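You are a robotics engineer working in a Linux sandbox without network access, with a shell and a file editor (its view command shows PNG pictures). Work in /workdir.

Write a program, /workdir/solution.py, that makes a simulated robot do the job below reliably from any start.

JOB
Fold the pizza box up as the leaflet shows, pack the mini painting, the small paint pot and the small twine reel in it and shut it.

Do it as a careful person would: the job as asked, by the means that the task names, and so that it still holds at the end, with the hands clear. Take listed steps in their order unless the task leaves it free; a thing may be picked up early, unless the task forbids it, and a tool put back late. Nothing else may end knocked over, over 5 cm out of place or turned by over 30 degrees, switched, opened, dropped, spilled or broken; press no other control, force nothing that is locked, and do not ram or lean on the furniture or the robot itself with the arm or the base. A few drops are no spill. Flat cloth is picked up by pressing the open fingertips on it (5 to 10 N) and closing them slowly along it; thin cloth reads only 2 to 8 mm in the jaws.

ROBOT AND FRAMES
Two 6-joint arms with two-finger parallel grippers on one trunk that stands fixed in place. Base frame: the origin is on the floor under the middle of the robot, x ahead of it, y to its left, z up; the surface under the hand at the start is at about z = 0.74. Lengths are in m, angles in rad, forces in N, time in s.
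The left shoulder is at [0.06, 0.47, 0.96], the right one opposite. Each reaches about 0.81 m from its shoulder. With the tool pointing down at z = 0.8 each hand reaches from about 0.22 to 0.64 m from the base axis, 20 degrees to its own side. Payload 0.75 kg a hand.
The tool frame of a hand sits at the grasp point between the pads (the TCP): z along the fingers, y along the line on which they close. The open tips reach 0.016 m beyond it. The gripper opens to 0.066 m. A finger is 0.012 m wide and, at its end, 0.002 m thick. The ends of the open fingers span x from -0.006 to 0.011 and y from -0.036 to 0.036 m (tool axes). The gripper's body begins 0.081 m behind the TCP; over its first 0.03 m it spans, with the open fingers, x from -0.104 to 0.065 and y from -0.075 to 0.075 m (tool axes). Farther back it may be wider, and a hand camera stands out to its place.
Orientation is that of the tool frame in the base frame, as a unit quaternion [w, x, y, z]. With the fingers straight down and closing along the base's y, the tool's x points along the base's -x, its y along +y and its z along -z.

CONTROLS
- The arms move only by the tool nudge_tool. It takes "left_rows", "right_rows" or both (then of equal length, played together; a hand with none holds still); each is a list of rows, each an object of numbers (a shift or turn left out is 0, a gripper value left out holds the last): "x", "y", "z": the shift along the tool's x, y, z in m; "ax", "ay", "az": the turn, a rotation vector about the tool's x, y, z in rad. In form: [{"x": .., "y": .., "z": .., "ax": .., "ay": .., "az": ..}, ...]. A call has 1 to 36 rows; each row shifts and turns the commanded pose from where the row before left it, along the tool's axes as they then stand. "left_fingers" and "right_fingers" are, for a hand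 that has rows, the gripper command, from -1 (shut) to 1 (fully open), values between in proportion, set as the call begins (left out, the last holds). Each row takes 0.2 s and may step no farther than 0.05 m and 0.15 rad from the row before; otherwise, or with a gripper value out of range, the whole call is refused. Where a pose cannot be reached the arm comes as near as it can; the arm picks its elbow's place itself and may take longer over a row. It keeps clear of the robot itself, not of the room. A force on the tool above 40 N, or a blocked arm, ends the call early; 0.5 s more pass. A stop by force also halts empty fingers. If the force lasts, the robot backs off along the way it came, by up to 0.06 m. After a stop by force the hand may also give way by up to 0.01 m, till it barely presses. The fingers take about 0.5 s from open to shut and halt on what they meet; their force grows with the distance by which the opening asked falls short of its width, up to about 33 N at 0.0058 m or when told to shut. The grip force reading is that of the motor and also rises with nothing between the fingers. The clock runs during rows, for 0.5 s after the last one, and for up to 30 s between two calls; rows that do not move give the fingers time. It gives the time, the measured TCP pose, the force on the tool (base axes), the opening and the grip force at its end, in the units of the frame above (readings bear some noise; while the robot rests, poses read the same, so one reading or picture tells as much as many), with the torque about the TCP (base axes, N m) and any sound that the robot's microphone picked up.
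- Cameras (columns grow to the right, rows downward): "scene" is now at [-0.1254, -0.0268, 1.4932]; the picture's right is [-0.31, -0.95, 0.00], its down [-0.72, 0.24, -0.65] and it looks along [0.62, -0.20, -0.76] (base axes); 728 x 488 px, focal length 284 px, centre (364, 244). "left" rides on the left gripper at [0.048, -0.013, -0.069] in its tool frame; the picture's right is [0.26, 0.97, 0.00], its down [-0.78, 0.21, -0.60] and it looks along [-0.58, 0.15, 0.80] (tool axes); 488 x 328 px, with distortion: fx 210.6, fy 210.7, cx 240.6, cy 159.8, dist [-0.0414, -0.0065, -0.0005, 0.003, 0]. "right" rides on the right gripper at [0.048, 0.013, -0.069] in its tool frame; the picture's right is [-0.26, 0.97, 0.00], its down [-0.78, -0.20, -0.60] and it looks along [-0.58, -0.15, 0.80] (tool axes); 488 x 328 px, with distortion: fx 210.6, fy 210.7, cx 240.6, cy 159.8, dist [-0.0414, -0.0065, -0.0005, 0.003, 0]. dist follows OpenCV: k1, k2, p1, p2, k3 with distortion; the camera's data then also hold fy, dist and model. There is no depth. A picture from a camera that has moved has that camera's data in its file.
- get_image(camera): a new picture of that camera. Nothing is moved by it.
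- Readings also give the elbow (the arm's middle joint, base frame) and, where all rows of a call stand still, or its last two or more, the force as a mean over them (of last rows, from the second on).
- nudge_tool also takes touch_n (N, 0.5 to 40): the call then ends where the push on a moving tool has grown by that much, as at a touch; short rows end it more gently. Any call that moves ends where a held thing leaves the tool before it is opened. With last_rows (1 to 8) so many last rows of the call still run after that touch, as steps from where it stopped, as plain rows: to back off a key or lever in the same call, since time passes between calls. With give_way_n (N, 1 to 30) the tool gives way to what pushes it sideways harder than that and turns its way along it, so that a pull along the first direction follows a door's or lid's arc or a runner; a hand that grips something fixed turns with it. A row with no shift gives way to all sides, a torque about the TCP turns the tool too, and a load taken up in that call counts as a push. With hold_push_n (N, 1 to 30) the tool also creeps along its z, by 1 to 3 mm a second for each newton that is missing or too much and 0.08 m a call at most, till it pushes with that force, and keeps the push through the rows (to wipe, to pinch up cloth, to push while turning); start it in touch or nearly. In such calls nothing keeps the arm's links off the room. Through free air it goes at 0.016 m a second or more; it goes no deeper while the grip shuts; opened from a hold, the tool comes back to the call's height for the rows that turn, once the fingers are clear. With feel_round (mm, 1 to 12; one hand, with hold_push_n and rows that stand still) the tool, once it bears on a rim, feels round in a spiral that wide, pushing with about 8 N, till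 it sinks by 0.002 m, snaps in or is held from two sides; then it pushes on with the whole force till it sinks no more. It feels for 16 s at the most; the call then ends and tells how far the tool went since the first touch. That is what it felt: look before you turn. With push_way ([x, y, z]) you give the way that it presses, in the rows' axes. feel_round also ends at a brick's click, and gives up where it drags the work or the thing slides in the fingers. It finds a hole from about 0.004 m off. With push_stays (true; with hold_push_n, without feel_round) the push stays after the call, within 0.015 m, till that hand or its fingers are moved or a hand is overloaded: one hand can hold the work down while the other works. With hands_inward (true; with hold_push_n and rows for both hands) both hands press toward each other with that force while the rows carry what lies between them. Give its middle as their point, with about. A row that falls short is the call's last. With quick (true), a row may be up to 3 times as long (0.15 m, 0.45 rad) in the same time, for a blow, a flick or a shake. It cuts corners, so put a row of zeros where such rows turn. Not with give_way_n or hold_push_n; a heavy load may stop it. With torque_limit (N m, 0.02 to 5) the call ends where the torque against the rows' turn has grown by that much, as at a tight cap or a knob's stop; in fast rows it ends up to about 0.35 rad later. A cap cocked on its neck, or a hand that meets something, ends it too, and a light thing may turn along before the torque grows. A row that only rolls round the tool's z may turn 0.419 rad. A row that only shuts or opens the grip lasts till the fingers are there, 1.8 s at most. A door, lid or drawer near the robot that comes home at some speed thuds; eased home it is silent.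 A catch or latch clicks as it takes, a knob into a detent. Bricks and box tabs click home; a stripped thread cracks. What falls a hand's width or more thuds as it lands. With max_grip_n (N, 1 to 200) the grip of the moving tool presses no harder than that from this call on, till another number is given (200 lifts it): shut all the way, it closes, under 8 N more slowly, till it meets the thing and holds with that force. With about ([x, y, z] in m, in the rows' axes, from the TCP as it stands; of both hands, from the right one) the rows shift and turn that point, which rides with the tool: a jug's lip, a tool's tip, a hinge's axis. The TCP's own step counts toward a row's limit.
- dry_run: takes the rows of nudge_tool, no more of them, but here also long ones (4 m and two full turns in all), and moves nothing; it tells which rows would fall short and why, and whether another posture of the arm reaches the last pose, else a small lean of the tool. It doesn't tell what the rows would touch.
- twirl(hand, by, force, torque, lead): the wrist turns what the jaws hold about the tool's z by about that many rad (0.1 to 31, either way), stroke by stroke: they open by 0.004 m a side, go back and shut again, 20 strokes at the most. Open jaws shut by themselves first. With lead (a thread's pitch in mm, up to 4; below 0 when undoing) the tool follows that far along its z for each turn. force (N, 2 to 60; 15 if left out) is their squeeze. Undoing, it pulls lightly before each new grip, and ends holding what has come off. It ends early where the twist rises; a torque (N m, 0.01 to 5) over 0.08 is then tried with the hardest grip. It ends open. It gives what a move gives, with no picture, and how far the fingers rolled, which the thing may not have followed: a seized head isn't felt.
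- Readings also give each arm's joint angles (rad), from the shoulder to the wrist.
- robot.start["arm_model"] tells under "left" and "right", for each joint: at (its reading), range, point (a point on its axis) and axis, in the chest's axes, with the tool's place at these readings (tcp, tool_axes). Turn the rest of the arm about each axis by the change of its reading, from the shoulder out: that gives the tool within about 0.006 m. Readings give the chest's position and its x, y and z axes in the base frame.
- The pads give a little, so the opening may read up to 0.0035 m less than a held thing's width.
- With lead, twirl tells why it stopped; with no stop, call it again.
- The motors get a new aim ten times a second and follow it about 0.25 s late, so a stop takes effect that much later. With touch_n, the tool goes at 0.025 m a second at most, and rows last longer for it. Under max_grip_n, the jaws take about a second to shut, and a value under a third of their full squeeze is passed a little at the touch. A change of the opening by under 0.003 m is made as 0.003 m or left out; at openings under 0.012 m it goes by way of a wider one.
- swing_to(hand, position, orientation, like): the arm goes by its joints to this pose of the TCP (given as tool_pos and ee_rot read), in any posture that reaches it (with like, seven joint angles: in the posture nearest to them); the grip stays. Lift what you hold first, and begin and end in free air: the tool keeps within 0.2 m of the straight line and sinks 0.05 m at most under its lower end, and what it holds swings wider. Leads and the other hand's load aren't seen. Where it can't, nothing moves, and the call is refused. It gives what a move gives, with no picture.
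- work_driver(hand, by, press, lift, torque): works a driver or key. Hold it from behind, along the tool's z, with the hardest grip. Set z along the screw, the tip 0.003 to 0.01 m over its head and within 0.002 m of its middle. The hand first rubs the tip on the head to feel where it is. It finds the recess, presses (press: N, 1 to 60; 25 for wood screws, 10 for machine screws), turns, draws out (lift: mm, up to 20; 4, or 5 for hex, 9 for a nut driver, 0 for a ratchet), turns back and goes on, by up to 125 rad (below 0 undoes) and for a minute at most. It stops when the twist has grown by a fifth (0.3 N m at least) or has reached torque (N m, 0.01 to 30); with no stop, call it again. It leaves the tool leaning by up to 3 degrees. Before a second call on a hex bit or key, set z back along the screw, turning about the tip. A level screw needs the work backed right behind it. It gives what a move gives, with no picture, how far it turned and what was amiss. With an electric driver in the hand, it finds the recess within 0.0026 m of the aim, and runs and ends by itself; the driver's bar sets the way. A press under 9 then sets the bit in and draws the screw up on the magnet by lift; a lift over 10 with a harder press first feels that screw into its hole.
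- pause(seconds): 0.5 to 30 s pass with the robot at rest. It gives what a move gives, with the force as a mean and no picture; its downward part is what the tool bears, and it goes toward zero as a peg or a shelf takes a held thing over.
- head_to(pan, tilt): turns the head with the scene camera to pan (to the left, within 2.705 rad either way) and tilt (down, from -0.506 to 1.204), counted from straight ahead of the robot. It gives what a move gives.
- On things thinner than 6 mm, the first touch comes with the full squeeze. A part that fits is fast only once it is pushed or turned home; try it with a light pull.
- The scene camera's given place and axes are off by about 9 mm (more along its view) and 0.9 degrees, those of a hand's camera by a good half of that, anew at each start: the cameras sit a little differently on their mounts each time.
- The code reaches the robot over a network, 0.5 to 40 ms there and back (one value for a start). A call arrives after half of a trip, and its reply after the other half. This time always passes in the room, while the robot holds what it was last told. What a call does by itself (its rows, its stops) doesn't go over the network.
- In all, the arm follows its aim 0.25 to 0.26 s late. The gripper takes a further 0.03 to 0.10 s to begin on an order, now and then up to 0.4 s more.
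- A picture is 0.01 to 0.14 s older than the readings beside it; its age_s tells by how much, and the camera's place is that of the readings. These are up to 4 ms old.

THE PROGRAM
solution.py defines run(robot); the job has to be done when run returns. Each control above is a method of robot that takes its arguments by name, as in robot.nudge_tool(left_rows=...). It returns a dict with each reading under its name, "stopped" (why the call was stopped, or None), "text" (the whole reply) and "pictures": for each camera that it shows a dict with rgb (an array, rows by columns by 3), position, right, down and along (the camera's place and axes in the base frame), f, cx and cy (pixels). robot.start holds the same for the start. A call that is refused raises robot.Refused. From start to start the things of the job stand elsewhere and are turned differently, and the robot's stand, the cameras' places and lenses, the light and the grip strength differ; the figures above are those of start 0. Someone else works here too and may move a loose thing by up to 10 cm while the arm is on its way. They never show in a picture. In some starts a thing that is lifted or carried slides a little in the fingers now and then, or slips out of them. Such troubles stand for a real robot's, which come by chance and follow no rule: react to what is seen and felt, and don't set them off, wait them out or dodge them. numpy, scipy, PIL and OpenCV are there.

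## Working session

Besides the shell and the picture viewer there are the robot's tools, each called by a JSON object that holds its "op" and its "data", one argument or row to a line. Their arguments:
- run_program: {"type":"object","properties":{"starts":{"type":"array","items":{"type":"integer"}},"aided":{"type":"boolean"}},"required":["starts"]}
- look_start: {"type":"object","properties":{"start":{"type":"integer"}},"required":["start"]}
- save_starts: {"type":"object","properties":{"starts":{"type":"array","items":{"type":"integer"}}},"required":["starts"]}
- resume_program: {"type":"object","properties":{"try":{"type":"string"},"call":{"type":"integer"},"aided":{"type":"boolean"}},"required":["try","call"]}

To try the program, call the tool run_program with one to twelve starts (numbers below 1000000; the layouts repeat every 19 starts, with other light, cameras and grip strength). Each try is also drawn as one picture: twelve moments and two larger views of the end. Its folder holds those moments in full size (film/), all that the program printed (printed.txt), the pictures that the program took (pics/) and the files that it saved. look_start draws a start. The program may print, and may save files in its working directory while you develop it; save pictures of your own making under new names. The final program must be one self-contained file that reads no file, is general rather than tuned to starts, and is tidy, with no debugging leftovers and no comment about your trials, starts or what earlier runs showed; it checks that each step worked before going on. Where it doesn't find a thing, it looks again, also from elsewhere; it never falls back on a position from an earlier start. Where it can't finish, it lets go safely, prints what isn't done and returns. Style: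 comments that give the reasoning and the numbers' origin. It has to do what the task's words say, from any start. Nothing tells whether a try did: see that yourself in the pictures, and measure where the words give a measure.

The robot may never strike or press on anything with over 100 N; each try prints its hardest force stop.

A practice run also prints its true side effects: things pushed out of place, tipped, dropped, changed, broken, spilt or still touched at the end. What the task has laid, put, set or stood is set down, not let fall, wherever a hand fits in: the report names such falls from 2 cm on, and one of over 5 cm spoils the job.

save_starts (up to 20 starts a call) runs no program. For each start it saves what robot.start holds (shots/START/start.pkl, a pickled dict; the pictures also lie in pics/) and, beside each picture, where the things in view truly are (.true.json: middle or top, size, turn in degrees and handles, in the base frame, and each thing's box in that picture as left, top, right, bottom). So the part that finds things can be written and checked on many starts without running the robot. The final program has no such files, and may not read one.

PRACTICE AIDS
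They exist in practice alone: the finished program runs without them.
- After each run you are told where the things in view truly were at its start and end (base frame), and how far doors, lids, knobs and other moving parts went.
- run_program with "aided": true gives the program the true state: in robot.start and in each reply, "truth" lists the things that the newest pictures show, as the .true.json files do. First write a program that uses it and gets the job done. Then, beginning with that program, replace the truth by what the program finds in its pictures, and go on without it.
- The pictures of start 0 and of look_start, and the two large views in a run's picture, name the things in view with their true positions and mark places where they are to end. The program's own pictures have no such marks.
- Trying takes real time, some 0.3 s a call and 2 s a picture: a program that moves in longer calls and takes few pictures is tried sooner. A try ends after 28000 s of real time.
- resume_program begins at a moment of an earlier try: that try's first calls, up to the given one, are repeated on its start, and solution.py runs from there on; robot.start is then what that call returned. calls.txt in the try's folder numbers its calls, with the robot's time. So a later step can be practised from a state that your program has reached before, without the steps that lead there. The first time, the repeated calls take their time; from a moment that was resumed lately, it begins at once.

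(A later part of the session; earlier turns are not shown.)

```bash
cd /workdir && cat src/c_box.py
```

```text
# ---------------------------------------------------------------- the box

def _panels():
    """The blank's panels in mm, measured on hand-camera pictures of the flat blank.

    The box's frame lies on the table under the middle of the bottom: v (its y) points to the
    front wall, u (its x) to the side that is far from the robot. Each entry: parent, two points
    of the crease (walking from the first to the second, the panel lies to the left), outline."""
    def whole(half):
        return half + [(-u, v) for u, v in reversed(half)]

    panels = {
        "bottom": (None, None, whole([(91.6, 96.5), (91.6, -96.5)])),
        "front": ("bottom", ((-90, 96.5), (90, 96.5)), whole([(92.7, 144.7), (92.7, 96.5)])),
        "top": ("front", ((-90, 144.7), (90, 144.7)), whole([(88.7, 151.0), (88.9, 144.7)])),
        "inner": ("top", ((-90, 151.0), (90, 151.0)),
                  whole([(34.5, 198.3), (34.5, 201.2), (67.5, 201.2), (67.5, 198.3), (86.2, 198.3),
                         (88.7, 151.0)])),
        "back": ("bottom", ((90, -96.5), (-90, -96.5)), whole([(92.0, -96.5), (92.0, -144.4)])),
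        "lid": ("back", ((90, -144.4), (-90, -144.4)), whole([(87.0, -144.4), (87.0, -327.4)])),
        "flap": ("lid", ((90, -327.4), (-90, -327.4)), whole([(82.5, -327.4), (70.6, -367.6)])),
    }
    far = {
        "side": ("bottom", ((91.6, 90), (91.6, -90)),
                 [(91.6, 93.2), (139.6, 93.2), (139.6, -93.2), (91.6, -93.2)]),
        "front ear": ("side", ((90, 93.2), (140, 93.2)),
                      [(94.8, 93.2), (94.8, 153.7), (128, 153.7), (137.8, 134.5), (137.8, 93.2)]),
        "back ear": ("side", ((140, -93.2), (90, -93.2)),
                     [(137.7, -93.2), (137.7, -128.6), (127.8, -148.2), (94.8, -148.2), (94.8, -93.2)]),
        "wing": ("lid", ((87, -150), (87, -320)),
                 [(87, -150.4), (98.4, -154.5), (111, -166.5), (120, -180), (127, -194.4), (127, -305.3),
                  (87, -321.4)]),
    }
    for name, (parent, crease, outline) in far.items():
        for end, s in (("far ", 1), ("near ", -1)):
            panels[end + name] = (end + parent if parent in far else parent,
                                  [(s * u, v) for u, v in crease][::s],
                                  [(s * u, v) for u, v in outline][::s])
    return panels


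def _flat(points, z=0.0):
    """Points of the flat blank (mm) in m, z counted from the middle of the card."""
    return np.column_stack([np.array(points, float) * MM, np.full(len(points), z)])


PANELS = _panels()
NAMES = list(PANELS)
OUTLINES = [_flat(outline) for _, _, outline in PANELS.values()]
HINGES = [(NAMES.index(parent), _flat(crease)) for parent, crease, _ in list(PANELS.values())[1:]]

# Which panel lies where on the flat blank (0 for none, else its number and 1), in 0.3 mm cells.
MAP_CELL, MAP_HALF = 0.0003, 1240
PANEL_MAP = np.max([drawn([outline], MAP_CELL, MAP_HALF) * np.uint8(k + 1)
                    for k, outline in enumerate(OUTLINES)], axis=0)


def panel_at(u, v):
    i, j = (np.clip(x / MAP_CELL + MAP_HALF + 0.5, 0, 2 * MAP_HALF).astype(int) for x in (u, v))
    return PANEL_MAP[i, j].astype(int) - 1


def _samples(lines):
    """Points 5 mm apart on lines (panel, start, end): the points, 1 mm steps along, their panels."""
    found = [(a + unit(b - a) * s, unit(b - a) * MM, k) for k, a, b in lines
             for s in np.arange(0.003, np.linalg.norm(b - a) - 0.002, 0.005)]
    return tuple(np.array(column) for column in zip(*found))


EDGES = _samples((k, a + UP * z, b + UP * z) for k, outline in enumerate(OUTLINES)
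                 for a, b in zip(outline, np.roll(outline, -1, 0)) for z in (CARD / 2, -CARD / 2))
# The front's crease is broken by the slots, and the roll's two creases blur into one.
CREASES = _samples((k, a + (b - a) * 0.08 + UP * CARD / 2, b + (a - b) * 0.08 + UP * CARD / 2)
                   for k, (_, (a, b)) in enumerate(HINGES, 1) if NAMES[k] not in ("front", "top", "inner"))


class Box:
    """The blank at a place (x, y, turn) with its creases at given angles (degrees, 0 for flat)."""

    def __init__(self, place, angles=None):
        self.place = np.array(place, float)
        self.angles = np.zeros(len(NAMES)) if angles is None else angles
        self.R, self.origin = rot_z(place[2]), np.array([place[0], place[1], TABLE])
        turns, shifts = [self.R], [self.origin + UP * CARD / 2]
        for angle, (parent, (a, b)) in zip(self.angles[1:], HINGES):
            turns.append(turns[parent] @ rot(unit(b - a) * np.radians(angle)) if angle else turns[parent])
            shifts.append(shifts[parent] + (turns[parent] - turns[-1]) @ a)
        self.turns, self.shifts = np.array(turns), np.array(shifts)

    def __getitem__(self, name):
        return self.angles[NAMES.index(name)]

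    def bent(self, angles):
        new = self.angles.copy()
        new[[NAMES.index(name) for name in angles]] = list(angles.values())
        return Box(self.place, new)

    def points(self, flat, panels):
        """Points of the flat blank, on the given panels, in the base frame."""
        return (self.turns[panels] @ flat[:, :, None])[:, :, 0] + self.shifts[panels]

    def cloud(self):
        """Points all over the card, about 2 cm apart."""
        u, v = np.mgrid[-0.14:0.141:0.02, -0.36:0.21:0.02].reshape(2, -1)
        on = panel_at(u, v) >= 0
        return self.points(np.vstack([EDGES[0][::4], np.column_stack([u, v, 0 * u])[on]]),
                           np.r_[EDGES[2][::4], panel_at(u, v)[on]])

    def cast(self, eye, rays):
        """The panel that each ray meets first (-1 for none), and after how many ray lengths."""
        start = ((eye - self.shifts)[:, None] @ self.turns).astype(np.float32)
        way = (rays @ self.turns).astype(np.float32) + np.float32(1e-9)
        nearest = np.full(way.shape[:2], np.inf, np.float32)
        for z in (-CARD / 2, 0.0, CARD / 2):
            s = (z - start[..., 2]) / way[..., 2]
            met = panel_at(start[..., 0] + s * way[..., 0], start[..., 1] + s * way[..., 1])
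            hit = (met == np.arange(len(NAMES))[:, None]) & (s > 0)
            nearest = np.where(hit, np.minimum(nearest, s), nearest)
        return np.where(np.isfinite(nearest).any(0), nearest.argmin(0), -1), nearest.min(0)


def carried_by(names):
    """Which panels move when the named creases do."""
    moving = np.isin(NAMES, list(names))
    for k, (parent, _) in enumerate(HINGES, 1):
        moving[k] |= moving[parent]
    return moving


# ---------------------------------------------------------------- seeing the box

ALL_PANELS = np.ones(len(NAMES), bool)
CARD_TINT = 0.08            # halfway between the table's and the card's


def find_box(shot, camera, box, turns, reach, panels=ALL_PANELS):
    """Rough place of the box within `reach` m, by matching its shape on a top view; also the fit."""
    cell, half = 0.004, 115
    steps = np.arange(-reach - 0.4, reach + 0.4, cell)
    xs, ys = box.place[0] + steps, box.place[1] + steps
    view = level_view(shot.rgb, camera, xs, ys, TABLE + CARD)
    light, tint = view.mean(-1), tint_of(view)
    card = (light > 0.2) & (tint > CARD_TINT) & (tint < 0.33) & (view[..., 1] < 0.94 * view[..., 0])
    votes = card.astype(float) - ((light > 0.5) & (tint < 0.05))        # dark or unseen cells abstain
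    shapes = {}
    for turn in box.place[2] + np.radians(turns):
        turned = Box([*box.place[:2], turn], box.angles)
        shadows = [camera.on_level(camera.project(turned.points(outline, [k] * len(outline))), TABLE + CARD)
                   - box.origin for k, outline in enumerate(OUTLINES)]
        sure = drawn(itertools.compress(shadows, panels), cell, half)
        shapes[turn] = np.where(sure, 1.0, np.minimum(ringed(drawn(shadows, cell, half), 3), 0))
    place, fit = best_match(votes, xs, ys, shapes)
    return Box(place, box.angles), fit


def edge_frames(camera, points, ahead):
    """Pixels of edge points, with each edge's direction and normal in the picture."""
    at = camera.project(points)
    tangent = unit(camera.project(ahead) - at)
    return at, tangent, np.column_stack([tangent[:, 1], -tangent[:, 0]])


class Matches:
    """The box's edges as found in a shot, within `reach` px of where the camera should see them."""

    def __init__(self, shot, camera, box, reach, panels=ALL_PANELS):
        parts = [self.borders(shot, camera, box, reach, panels)]
        if shot.name != "scene" and reach <= 8:         # creases are faint: trust them only when close
            parts.append(self.creases(shot, camera, box, reach, panels))
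        flat, owners, pixels, normals, heights, open_ = (np.concatenate(part) for part in zip(*parts))
        found = heights > 0.06
        self.flat, self.owners = flat[found], owners[found]
        self.pixels, self.normals = pixels[found], normals[found]
        self.expected = max(1, (open_ | found).sum())
        self.score = np.minimum(heights, 0.2).sum() - 0.06 * self.expected

    @staticmethod
    def in_view(shot, camera, box, samples, panels):
        flat, step, owners = (column[panels[samples[2]]] for column in samples)
        points = box.points(flat, owners)
        seen = shot.shows(camera.project(points)) & (camera.depth(points) > 0.03)
        return flat[seen], owners[seen], points[seen], box.points(flat + step, owners)[seen]

    def borders(self, shot, camera, box, reach, panels):
        flat, owners, points, ahead = self.in_view(shot, camera, box, EDGES, panels)
        # An edge is a border where a ray 0.5 mm to one side meets its panel and one to the other
        # side goes on for at least 6 mm.
        rays = points - camera.t
        aside = unit(np.cross(ahead - points, rays)) * 0.0005
        (met_a, far_a), (met_b, far_b) = box.cast(camera.t, rays + aside), box.cast(camera.t, rays - aside)
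        past = 1 + 0.006 / np.linalg.norm(rays, axis=1)
        out_a = (met_b == owners) & (far_a > past) & (met_a != owners)
        out_b = (met_a == owners) & (far_b > past) & (met_b != owners)
        use = out_a | out_b
        on_card = (np.where(out_a, met_a, met_b) >= 0)[use, None]
        at, tangent, normal = edge_frames(camera, points[use], ahead[use])
        outward = camera.project((points + np.where(out_a[:, None], aside, -aside))[use]) - at
        normal *= np.sign((outward * normal).sum(1))[:, None]

        steps = np.arange(-reach - 3, reach + 3.1, 0.5)
        light, tint = (profiles(image, at, tangent, normal, steps) for image in (shot.light, shot.tint))
        inner, outer = light[:, 4:-8], light[:, 8:-4]
        card_in, card_out = tint[:, :-12] > CARD_TINT, tint[:, 12:] > CARD_TINT
        on_table = (outer - inner) * (card_in & ~card_out & (light[:, 12:] > 0.45))
        shaded = 0.7 * np.abs(outer - inner) / (outer + inner + 0.2) * (card_in & card_out)
        shift, height = peaks(np.where(on_card, shaded, on_table), steps[6:-6])
        return flat[use], owners[use], at + normal * shift[:, None], normal, height, self.open(light, tint)

    def creases(self, shot, camera, box, reach, panels):
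        flat, owners, points, ahead = self.in_view(shot, camera, box, CREASES, panels & (abs(box.angles) < 8))
        rays = points - camera.t
        use = (box.cast(camera.t, rays)[1] > 0.97) & ((rays * box.turns[owners][:, :, 2]).sum(1) < 0)
        at, tangent, normal = edge_frames(camera, points[use], ahead[use])
        steps = np.arange(-reach - 4, reach + 4.1, 0.5)
        light, tint = (profiles(image, at, tangent, normal, steps) for image in (shot.light, shot.tint))
        valley = np.minimum(light[:, :-16], light[:, 16:]) - light[:, 8:-8]
        shift, height = peaks(3 * valley * (np.minimum(tint[:, :-16], tint[:, 16:]) > CARD_TINT), steps[8:-8])
        return flat[use], owners[use], at + normal * shift[:, None], normal, height, np.zeros(len(at), bool)

    @staticmethod
    def open(light, tint):
        """Which profiles the robot (dark and grey) does not hide."""
        middle = light.shape[1] // 2
        return ~((light < 0.5) & (tint < CARD_TINT))[:, [middle - 6, middle + 6]].any(1)

    def misfit(self, camera, box):
        return ((camera.project(box.points(self.flat, self.owners)) - self.pixels) * self.normals).sum(1)

    def agreeing(self, camera, box):
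        return int((np.abs(self.misfit(camera, box)) < 1).sum())


def fit_camera_to_box(shot, camera, box, reaches):
    """The camera's pose as the box shows it, and the number of edge points that agree."""
    for reach in reaches:
        found = Matches(shot, camera, box, reach)
        spread = np.r_[[0.02] * 3, [0.1] * 3] / max(1, reach / 4)
        camera = camera.moved(robust_fit(lambda x: (found.misfit(camera.moved(x), box), x / spread),
                                         np.zeros(6), max(0.4, reach / 6), 6))
    return camera, found.agreeing(camera, box)


def match_fingers(shot, camera, reach):
    """Finds the hand's own fingers (dark on light); camera is given in the tool frame."""
    points, directions, sides = finger_outline(shot.width)
    at, tangent, normal = edge_frames(camera, points, points + directions * MM)
    normal = -normal * sides[:, None]
    steps = np.arange(-reach - 2, reach + 2.1, 0.5)
    light = profiles(shot.light, at, tangent, normal, steps)
    shift, height = peaks((light[:, 6:-2] - light[:, 2:-6]) * (light[:, :-8] < 0.45), steps[4:-4])
    found = height > 0.12
    return points[found], (at + normal * shift[:, None])[found], normal[found]


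def fingers_in(shots, camera, reach):
    """The function that tells how far the fingers in the shots lie from where a camera sees them."""
    points, pixels, normals = map(np.concatenate, zip(*[match_fingers(s, camera, reach) for s in shots]))
    return lambda camera: ((camera.project(points) - pixels) * normals).sum(1)


# Expected errors (given: about 9 mm and 0.9 degrees for the scene camera, half of that for a
# hand's, 2 to 6 degrees for the hand), per pixel of misfit. After the survey a joint's error
# still changes by some thousandths of a radian from posture to posture.
SCENE_SPREAD = np.r_[[0.009] * 3, [0.016] * 3]
MOUNT_SPREAD = SCENE_SPREAD * 0.6
JOINT_SPREAD = np.array([0.03, 0.015, 0.015, 0.06, 0.06, 0.06])
JOINT_PLAY = np.array([0.003, 0.002, 0.002, 0.003, 0.003, 0.003])
SHARED = 0.3        # the points in a hand's picture share their errors, so they count as far fewer


def fit_mount(arm, shots):
    """Where the hand's camera sits, as the fingers in its pictures show it."""
    fits = []
    for dx, dy in ((0, 0), (5, 0), (-5, 0), (0, 5), (0, -5)):
        x = np.array([dx, dy, 0, 0, 0, 0]) * MM
        for reach in (20, 10, 5, 2):
            misfit = fingers_in(shots, arm.given_camera.moved(x), reach)
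            x = robust_fit(lambda x: (misfit(arm.given_camera.moved(x)), x / MOUNT_SPREAD),
                           x, max(0.4, reach / 6), 6)
        fits.append(((np.abs(misfit(arm.given_camera.moved(x))) < 0.7).sum(), x))
    return max(fits, key=lambda fit: fit[0])[1]


def calibrate(arms, above, camera, box, views):
    """Fits the flat blank's place, the scene camera and both arms' errors to all pictures at once.

    views holds (a hand's shot, its camera as the blank shows it). Sets the arms' errors and
    returns the scene camera's error, the box and the median misfit in px."""
    found = [(shot, Matches(shot, seen, box, 2)) for shot, seen in views]
    from_above = Matches(above, camera, box, 2)
    fingers = [fingers_in([s for s, _ in views if s.name == arm.name], arm.given_camera.moved(arm.mount), 2)
               for arm in arms.values()]

    def residuals(x):
        box, scene = Box(x[:3]), x[3:9]
        r, prior = [from_above.misfit(above.given.moved(scene), box)], [scene / SCENE_SPREAD]
        for arm, misfit, own in zip(arms.values(), fingers, x[9:].reshape(-1, 12)):
            arm.usual_offsets, arm.mount = own[:6], own[6:]
            r.append(2 * misfit(arm.given_camera.moved(arm.mount)))
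            r += [SHARED * matches.misfit(arm.camera(shot.joints + own[:6]), box)
                  for shot, matches in found if shot.name == arm.name]
            prior += [own[:6] / JOINT_SPREAD, arm.mount / MOUNT_SPREAD]
        return np.concatenate(r), np.concatenate(prior)

    x = np.concatenate([box.place, camera.t - above.given.t, rotvec(camera.R @ above.given.R.T)]
                       + [np.r_[arm.usual_offsets, arm.mount] for arm in arms.values()])
    for scale in (5, 0.6):
        x = robust_fit(residuals, x, scale, 5)
    return x[3:9], Box(x[:3]), np.median(np.abs(residuals(x)[0]))


def track(box, above, camera, guesses, arm=None, near=None):
    """The box as the scene camera's shot `above` and a hand's shot `near` show it.

    guesses lists the states {crease: angle} that the creases just worked on may be in. Returns
    the box, the arm's errors in this posture and the share of the edges that were found."""
    worked = {name for guess in guesses for name in guess}
    steady = ~carried_by(worked)
    box, _ = find_box(above, camera, box, np.arange(-24, 25, 2), 0.12, steady)
    play = np.zeros(6)

    def views(play):
        return [(above, camera)] + ([(near, arm.camera(near.joints + arm.usual_offsets + play))] if arm else [])

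    def refine(box, play, reaches, panels):
        # Folded creases give by some degrees when their neighbours are worked on; flat ones don't.
        loose = np.flatnonzero(panels & (np.isin(NAMES, list(worked)) | (box.angles != 0)))
        spread = np.r_[0.05, 0.05, 0.2, [0.2 if NAMES[k] in worked else 0.05 for k in loose], JOINT_PLAY]
        before = np.r_[box.place, np.radians(box.angles[loose]), np.zeros(6)]
        x = np.r_[before[:-6], play]

        def state(x):
            angles = box.angles.copy()
            angles[loose] = np.degrees(x[3:-6])
            return Box(x[:3], angles), x[-6:]

        def residuals(x):
            now, play = state(x)
            r = [weight * matches.misfit(seen, now)
                 for weight, matches, (_, seen) in zip((1, 2 * SHARED), found, views(play))]
            return np.concatenate(r), (x - before) / spread

        for reach in reaches:
            now, play = state(x)
            # A pixel of the scene camera covers about three of a hand's.
            found = [Matches(shot, seen, now, reach * k, panels) for k, (shot, seen) in zip((1, 2), views(play))]
            x = robust_fit(residuals, x, max(0.4, reach / 4), 3)
        now, play = state(x)
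        agreeing = sum(matches.agreeing(seen, now) for matches, (_, seen) in zip(found, views(play)))
        return now, play, agreeing / sum(matches.expected for matches in found)

    box, play, _ = refine(box, play, (4, 2), steady)
    if guesses:
        box = max((box.bent(guess) for guess in guesses),
                  key=lambda bent: sum(Matches(shot, seen, bent, 1.5 * k, ~steady).score
                                       for k, (shot, seen) in zip((1, 2), views(play))))
    return refine(box, play, (3, 2, 1.5), ALL_PANELS)
```

```bash
cd /workdir && cat src/d_room.py src/e_job.py
```

```text
# ---------------------------------------------------------------- the things round the box

PLATE_FRONT, PLATE_TOP = 0.18, 0.845    # the robot keeps its hands this clear of its own base plate
TRAY = np.array([0.135, 0.055])         # half length and width
TRAY_TOP = TABLE + 0.025                # with the things on it
# The leaflet is an A3 sheet that leans back by about 30 degrees. On a top view at FIGURES_AT its two
# large pictures of the shut box measure 63 square cm each; they lie this far behind its foot and
# to the left of its middle.
LEAFLET_HALF, LEAFLET_LEAN, LEAFLET_TOP = 0.21, 30, TABLE + 0.265
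FIGURES_AT, FIGURE_AREA, FIGURES = TABLE + 0.04, 0.0063, np.array([[0.0351, 0.101], [0.0295, -0.102]])


def rectangle(half):
    return np.array([[1, 1], [1, -1], [-1, -1], [-1, 1]]) * half


def circle(radius):
    a = np.linspace(0, 2 * np.pi, 32, endpoint=False)
    return radius * np.column_stack([np.cos(a), np.sin(a)])


def turned_shapes(polygons, turns, cell, ring):
    """Templates for best_match: the polygons at each of the turns (degrees), with a ring round them."""
    half = int(max(np.linalg.norm(p, axis=1).max() for p in polygons) / cell) + ring + 2
    return {turn: ringed(drawn([p @ rot_z(turn)[:2, :2].T for p in polygons], cell, half), ring)
            for turn in np.radians(turns)}


def local(points, place):
    """Horizontal coordinates of points in the frame of a thing at place (x, y, turn)."""
    return (points[..., :2] - place[:2]) @ rot_z(place[2])[:2, :2]


class Room:
    """What the hands and the box have to keep clear of, from a scene picture without the arms."""

    CELL = 0.003
    XS, YS = np.arange(0.1, 0.95, CELL), np.arange(-0.9, 0.7, CELL)

    def __init__(self, shot, camera, box):
        view = level_view(shot.rgb, camera, self.XS, self.YS, TABLE + 0.008)
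        light, tint = view.mean(-1), tint_of(view)
        # The tray is bluish grey; whatever else is not bare table may be a thing on it.
        bare = (np.abs(tint) < 0.04) & (light > 0.78)
        votes = ((tint < -0.035) & (light > 0.52) & (light < 0.85)) - 1.0 * bare
        tray, fit = best_match(votes, self.XS, self.YS,
                               turned_shapes([rectangle(TRAY)], range(-90, 90, 2), self.CELL, 4))
        self.tray = tray if fit > 0.45 else None
        self.leaflet = self.find_leaflet(level_view(shot.rgb, camera, self.XS, self.YS, FIGURES_AT))

        # The table, or what is seen of it, ends at the first row or column with no bare spot.
        ends = (bare[:, np.abs(self.YS - box.place[1]) < 0.5].mean(1) < 0.08) & (self.XS < box.place[0])
        self.near_edge = self.XS[np.flatnonzero(ends).max(initial=0)]
        ends = ((light > 0.75)[np.abs(self.XS - 0.4) < 0.12].mean(0) < 0.3) & (self.YS < box.place[1] - 0.3)
        self.right_edge = self.YS[np.flatnonzero(ends).max(initial=0)]

    def find_leaflet(self, view):
        """The middle of the leaflet's foot and its turn."""
        _, _, sizes, middles = cv2.connectedComponentsWithStats((tint_of(view) > 0.12).astype(np.uint8))
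        spots = middles[:, ::-1] * self.CELL + [self.XS[0], self.YS[0]]
        spots = spots[np.abs(sizes[:, 4] * self.CELL ** 2 / FIGURE_AREA - 1) < 0.3]
        apart = FIGURES[0] - FIGURES[1]
        for left, right in itertools.permutations(spots, 2):
            turn = wrap(np.arctan2(*(left - right)[::-1]) - np.arctan2(*apart[::-1]))
            if abs(np.linalg.norm(left - right) - np.linalg.norm(apart)) < 0.012 and abs(turn) < 0.8:
                return np.r_[left - rot_z(turn)[:2, :2] @ FIGURES[0], turn]
        return None

    def on_table(self, points):
        return np.minimum(points[..., 0] - self.near_edge, points[..., 1] - self.right_edge)

    @staticmethod
    def from_plate(points):
        z = points[..., 2]      # the flat card passes under it
        return np.where(z > TABLE + 0.012, np.maximum(points[..., 0] - PLATE_FRONT, z - PLATE_TOP), 1.0)

    def room_at(self, points):
        """How far points are from the base plate, the tray and the leaflet (below 0 inside)."""
        z = points[..., 2]
        tray = np.maximum((np.abs(local(points, self.tray)) - TRAY).max(-1), z - TRAY_TOP)
        behind, aside = np.moveaxis(local(points, self.leaflet), -1, 0)
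        leaflet = np.maximum((z - TABLE) * sind(LEAFLET_LEAN) - behind * cosd(LEAFLET_LEAN),
                             np.maximum(np.abs(aside) - LEAFLET_HALF, z - LEAFLET_TOP))
        return np.minimum(self.from_plate(points), np.minimum(tray, leaflet))


# ---------------------------------------------------------------- working on the box

PARK = {"left": np.array([0.28, 0.50, 1.03]), "right": np.array([0.28, -0.55, 1.03])}  # out of the scene's view
HOVER = 80              # mm from the table to the fingertips, between two moves; the walls are 51 high
EASE_AS_LENGTH = 0.06   # m of room that count as much as 1 rad of a joint's ease
ROOMY, AMPLE = 0.008, 0.022     # room with which the box is left where it is, and beyond which more is no gain
U, V = np.eye(3)[:2]


class Pose:
    """A hand's pose in the box's frame: the tool's `point` lies `at` (mm) and pushes with `force` (N)."""

    def __init__(self, at, R, point=TIP, force=(0, 0, 0), width=OPEN):
        self.at, self.R, self.point = np.array(at, float), R, point
        self.force, self.width = np.array(force, float), width

    def but(self, at=None, force=(0, 0, 0)):
        return Pose(self.at if at is None else at, self.R, self.point, force, self.width)

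    def at_height(self, z):
        return self.but(np.r_[self.at[:2], z])

    def hover(self):
        return self.at_height(max(self.at[2], HOVER))

    def tool(self, place):
        """The tool's (p, R) with the box at a place, or at each of many."""
        turn = rot_z(place[..., 2])
        origin = np.stack([place[..., 0], place[..., 1], np.full(place.shape[:-1], TABLE)], -1)
        return origin + turn @ (self.at * MM - self.R @ self.point), turn @ self.R


def leaning(toward_u, toward_v, closing):
    """A tool that points down while its body leans by so many degrees toward u and v."""
    return tool_axes(-np.r_[np.tan(np.radians([toward_u, toward_v])), 1], np.array(closing, float))


class Bench(Hands):
    """Knows where the box is, moves it where there is room, and brings the hands to it."""

    def __init__(self, robot):
        super().__init__(robot)
        self.left, self.right = self.arms["left"], self.arms["right"]
        self.box = self.room = self.scene_error = None
        self.looked = None      # the arm that looked last, and its posture then
        self.undone = []        # what could not be made sure of

    # ---- finding out

    def from_above(self):
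        shot = self.shot("scene")
        return shot, shot.given.moved(self.scene_error)

    def find_things(self):
        """Finds the flat blank and what stands round it; turns the head until all of it is seen."""
        for aside in (None, 0.0, -0.35, 0.35):
            if aside is not None:
                self.note(self.robot.head_to(pan=aside, tilt=0.9))
            above = self.shot("scene")
            self.box, fit = find_box(above, above.given, Box([0.4, -0.1, 0]), np.arange(-60, 61, 2), 0.35)
            self.room = Room(above, above.given, self.box)
            if fit > 0.45 and self.room.tray is not None and self.room.leaflet is not None:
                return above
        raise Stuck("the blank, the tray and the leaflet were not all found")

    def survey_postures(self, arm, count):
        """Postures, as unlike as can be, from which the arm's camera sees much of the blank."""
        outline = self.box.points(EDGES[0][::4], EDGES[2][::4])
        found = []
        for turn, lean, way, x, y, z in itertools.product(
                np.radians(range(-120, 121, 60)), (0.15, 0.55), np.radians(range(0, 360, 60)),
                (0.31, 0.38), self.box.place[1] + np.array([-0.12, 0.04, 0.2]), (0.84, 0.9)):
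            p = np.array([x, y, z])
            R = rot(lean * np.array([np.cos(way), np.sin(way), 0])) @ rot_z(turn) @ DOWN
            q = arm.inverse(p, R)
            # As long as the arm's errors are unknown, it needs 4 cm of room.
            if arm.ease(q) < 0.1 or abs(q[3]) > 1.0 or self.room.room_at(arm.hull(q, OPEN)).min() < 0.04:
                continue
            camera = arm.given_camera.carried(p, R)
            at = camera.project(outline)
            lowest = np.where(np.abs(at[:, 0] - 240) < 80, 310, 130)    # the fingers fill the lower corners
            seen = (at > 10).all(1) & (at[:, 0] < 478) & (at[:, 1] < lowest)
            found.append((np.sum(seen / np.linalg.norm(outline - camera.t, axis=1)), q))
        found.sort(key=lambda entry: -entry[0])
        good = [q for _, q in found[:max(count * 4, len(found) // 4)]]
        chosen = good[:1]
        while len(chosen) < min(count, len(good)):
            chosen.append(max(good, key=lambda q: min(np.linalg.norm((q - c) * [2, 1, 1, 2, 2, 0.5])
                                                      for c in chosen)))
        return sorted(chosen, key=lambda q: q[5])

    def survey(self):
        """Finds the blank, and measures on it the errors of the cameras and of the joint readings."""
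        for arm in self.arms.values():
            self.swing(arm, PARK[arm.name], DOWN)
        for _ in range(3):
            above = self.find_things()
            camera, _ = fit_camera_to_box(above, above.given, self.box, (6, 3, 2))
            views = self.views_of_blank(self.right) + self.views_of_blank(self.left)
            again = self.shot("scene")
            moved = Matches(again, camera, self.box, 2)
            if moved.agreeing(camera, self.box) < 0.6 * moved.expected:
                continue        # someone has moved the blank meanwhile
            if min(sum(shot.name == name for shot, _ in views) for name in HANDS) < 3:
                continue
            self.scene_error, self.box, misfit = calibrate(self.arms, above, camera, self.box, views)
            room = Room(*self.from_above(), self.box)
            if misfit < 0.6 and room.tray is not None and room.leaflet is not None:
                self.room = room
                for arm in self.arms.values():
                    arm.correct(arm.usual_offsets)
                return
        raise Stuck("the cameras could not be measured on the blank")

    def views_of_blank(self, arm):
        shots, views = [], []
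        for q in self.survey_postures(arm, 7):
            self.travel(arm, q, OPEN)
            shots.append(self.shot(arm.name))
        self.park(arm)
        arm.mount = fit_mount(arm, shots)
        for shot in shots:
            fits = [fit_camera_to_box(shot, arm.camera(shot.joints).moved(np.r_[0, 0, 0, 0, 0, turn]), self.box,
                                      (30, 16, 8, 4, 2)) for turn in (0, -0.07, 0.07)]
            camera, agreeing = max(fits, key=lambda fit: fit[1])
            if agreeing > 60:
                views.append((shot, camera))
        return views

    def look(self, arm=None, guesses=()):
        """Measures the box anew, and with an arm's camera that arm's errors in its present posture."""
        for _ in range(3):
            above, camera = self.from_above()
            box, play, share = track(self.box, above, camera, guesses, arm, arm and self.shot(arm.name))
            if share > 0.5:
                self.box = box
                if arm:
                    arm.correct(arm.usual_offsets + play)
                self.looked = (arm, arm.goal) if arm else None
                return
            for each in self.arms.values():     # look again with nothing in the way
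                self.park(each)
            arm = None
        raise Stuck("the box is not as it should look")

    # ---- moving the hands

    def play(self, arm, postures, width=None, **options):
        self.looked = None
        return super().play(arm, postures, width, **options)

    def clearance(self, arm, postures):
        """The least room that the hand has in each of the postures."""
        hull = arm.hull(np.array(postures), OPEN)
        room = np.minimum(self.room.room_at(hull), hull[..., 2] - TABLE)
        other = self.left if arm is self.right else self.right
        card = self.box.cloud()
        for points, radius, below in ((other.hull(other.goal, OPEN), 0.035, False),
                                      (card[card[:, 2] > TABLE + 0.01], 0.02, True)):
            apart = hull[:, :, None] - points
            if below:       # the hand is not to pass under any card either
                gap = np.maximum(np.linalg.norm(apart[..., :2], axis=-1) - radius, apart[..., 2])
            else:
                gap = np.linalg.norm(apart, axis=-1) - radius
            room = np.minimum(room, gap.min(-1, initial=1.0))
        return room.min(-1)

    def travel(self, arm, q, width=None):
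        """By the joints to a posture in free air, on a way lifted as far as is needed."""
        if arm.lost:
            self.swing(arm, *arm.forward(arm.joints))
        needed = min(0.015, *self.clearance(arm, [arm.goal, q])) - 0.002
        ways = []
        for lift in (0.0, 0.03, 0.06, 0.1, 0.15):
            stops = [arm.goal, q]
            for end in stops[:2] if lift else ():
                p, R = arm.forward(end)
                raised = arm.inverse(p + lift * (UP + 0.3 * unit(PARK[arm.name] - p)), R)
                stops.insert(-1, raised if arm.ease(raised) > -0.1 and abs(raised - end).max() < 1.5 else end)
            path = []
            for a, b in zip(stops, stops[1:]):
                n = int(max(1, np.ceil(np.abs((b - a) / [1, 1, 1, 1.6, 1.6, 2]).max() / 0.06)))
                path += [a + (b - a) * i / n for i in range(1, n + 1)]
            ways.append((self.clearance(arm, path).min(), path))
            if ways[-1][0] >= needed:
                break
        self.play(arm, max(ways, key=lambda way: way[0])[1] + [q], width)

    def park(self, arm):
        q = arm.inverse(PARK[arm.name], DOWN)
        if np.abs(q - arm.goal).max() > 0.1:
            self.travel(arm, q)

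    def follow(self, arm, poses, width=None, step=0.012, **options):
        """Straight moves through Poses."""
        return self.move(arm, [pose.tool(self.box.place) for pose in poses], width, step, **options)

    def push(self, arm, poses, width=None, most=32, **options):
        """A row for each of the Poses, with its force."""
        postures, q = [], arm.goal
        for pose in poses:
            p, R = pose.tool(self.box.place)
            postures.append(arm.pressing(p + R @ pose.point, R, pose.point, self.box.R @ pose.force, q, most))
            q = postures[-1][0]
        return self.play(arm, postures, width, **options)

    def where(self, arm, point=TIP):
        """Where a point of the tool truly is, in the box's frame (mm)."""
        p, R = arm.pose()
        return (p + R @ point - self.box.origin) @ self.box.R / MM

    def hold_down(self, arm, pose, force):
        """Pins the card to the table with the shut fingertips."""
        self.follow(arm, [pose.at_height(9)], 0.0, max_grip_n=200)
        self.push(arm, [pose.but(force=-UP * f) for f in np.linspace(3, force, 3)])

    def withdraw(self, arm, width=None, way=UP):
        """Backs the hand out, upward unless told otherwise, whatever it may brush against."""
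        for _ in range(3):
            p, R = arm.forward(arm.goal)
            rise = max(0.01, TABLE + (HOVER + 15) * MM - p[2]) / way[2]
            try:
                if self.move(arm, [(p + way * 0.003, R), (p + way * rise, R)], width, max_grip_n=200):
                    return
            except Stopped:
                pass

    # ---- placing the box

    def room_for(self, work, places):
        """The least room (m) that the work [(arm, Poses)] has with the box at each of the places."""
        least = np.full(len(places), 1.0)
        for arm, poses in work:
            for pose in poses:
                q = arm.inverse(*pose.tool(places))
                hull, commanded = arm.hull(q, pose.width), arm.hull(q - arm.offsets, pose.width)
                room = np.minimum(self.room.room_at(hull), self.room.from_plate(commanded))
                room = np.where(hull[..., 2] < TABLE + 0.004, np.minimum(room, self.room.on_table(hull)), room)
                least = np.minimum(least, np.minimum(room.min(-1), arm.ease(q) * EASE_AS_LENGTH))
        return least

    def room_for_box(self, places, drift=np.zeros(3)):
        points = (self.box.points(EDGES[0][::9], EDGES[2][::9]) - self.box.origin) @ self.box.R + drift
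        points = points @ np.swapaxes(rot_z(places[:, 2]), -1, -2) + np.c_[places[:, :2], [TABLE] * len(places)][:, None]
        return np.minimum(self.room.room_at(points).min(-1), self.room.on_table(places) - 0.08)

    def handles(self):
        """Poses in which the right hand can move the box: clamping a side wall, else pressing on the bottom."""
        clamps = [Pose((s * 91.6, 0, 28), leaning(0, lean, closing), width=0.045)
                  for s, name in ((1, "far side"), (-1, "near side")) if self.box[name] > 65
                  for lean in (-10, -25) for closing in (U, -U)]
        return clamps or [Pose((u, 0, 3), leaning(0, lean, closing), force=-15 * UP, width=0.0)
                          for u in (-40, 0, 50) for lean in (0, -20) for closing in (V, U)]

    def better_place(self, works, drift, least):
        """A handle and the place to which it can bring the box, where a work has more than `least` room."""
        here, handles = self.box.place, self.handles()
        turns = here[2:] if handles[0].force.any() else np.radians(np.arange(-28, 29, 4))  # pressing only slides it
        places = np.array(list(itertools.product(np.arange(0.28, 0.53, 0.008), np.arange(-0.28, 0.03, 0.012), turns)))
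        room = np.minimum(self.room_for_box(places, drift) + ROOMY, AMPLE)
        places, room = places[room > least], room[room > least]
        room = np.minimum(room, np.max([self.room_for(work, places) for work in works], axis=0))
        way = np.linalg.norm((places - here) * [1, 1, 0.2], axis=1)
        for k in np.argsort(0.04 * way - room)[:200]:
            path = np.linspace(here, places[k], 9)
            passing = self.room_for_box(path)
            if room[k] > least and passing.min() > min(passing[0], 0.003) - 0.002:
                grips = [self.room_for([(self.right, [handle, handle.hover()])], path).min() for handle in handles]
                if max(grips) > 0:
                    return handles[np.argmax(np.minimum(grips, 0.015))], places[k]
        return None

    def shift(self, handle, place):
        arm, pressing = self.right, handle.force.any()
        self.park(self.left)
        self.approach(arm, handle)
        places = np.linspace(self.box.place, place, 12)[1:]
        try:
            if pressing:
                # The fingers grip the card better (0.55) than the card grips the table (0.35).
                self.hold_down(arm, handle, -handle.force[2])
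                force = handle.force - 0.35 * handle.force[2] * unit(np.r_[place[:2] - self.box.place[:2], 0])
                postures = [arm.pressing(p + R @ TIP, R, TIP, force, arm.goal) for p, R in map(handle.tool, places)]
                self.play(arm, postures + postures[-1:])
            else:
                name = "far side" if handle.at[0] > 0 else "near side"
                astride = handle.but(handle.at + np.sign(handle.at[0]) * U * 35 * cosd(self.box[name]))
                self.follow(arm, [astride.hover(), astride], handle.width)
                self.follow(arm, [handle, handle], 0.0, max_grip_n=20)
                self.move(arm, list(map(handle.tool, places)), step=0.02)
                self.grip(arm, 0.04, max_grip_n=200)
            self.box = Box(place, self.box.angles)
        except Stopped:
            self.box = Box((self.box.place + place) / 2, self.box.angles)
        self.withdraw(arm, None if pressing else 0.04)
        self.look()

    def approach(self, arm, pose):
        """Brings the hand over a pose and looks from there, unless it has just done that."""
        q = arm.reach(*pose.hover().tool(self.box.place))
        if not (self.looked and self.looked[0] is arm and np.abs(q - self.looked[1]).max() < 0.2):
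            self.travel(arm, q, pose.width)
            self.look(arm)
        self.travel(arm, arm.reach(*pose.hover().tool(self.box.place)), pose.width)

    def prepare(self, works, drift=np.zeros(3)):
        """Makes room for one of the works [(arm, Poses)] and brings its hands over their first poses.

        drift is how the work may push the box along. Returns the number of the work chosen."""
        def rooms():
            here = self.box.place[None]
            return np.minimum([self.room_for(work, here)[0] for work in works],
                              self.room_for_box(here, drift)[0] + ROOMY)

        for _ in range(6):
            room = rooms()
            move = self.better_place(works, drift, room.max() + 0.004) if room.max() < ROOMY else None
            if move:
                self.shift(*move)
                continue
            if room.max() < -0.012:
                raise Stuck("there is no room to work in")
            chosen = int(np.argmax(np.minimum(room, AMPLE)))
            for arm in self.arms.values():
                if all(arm is not used for used, _ in works[chosen]):
                    self.park(arm)
            for arm, poses in works[chosen]:
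                self.approach(arm, poses[0])
            if rooms()[chosen] > min(room[chosen], ROOMY) - 0.004:      # else it has been moved meanwhile
                return chosen
        raise Stuck("the box does not stay where it is put")
```

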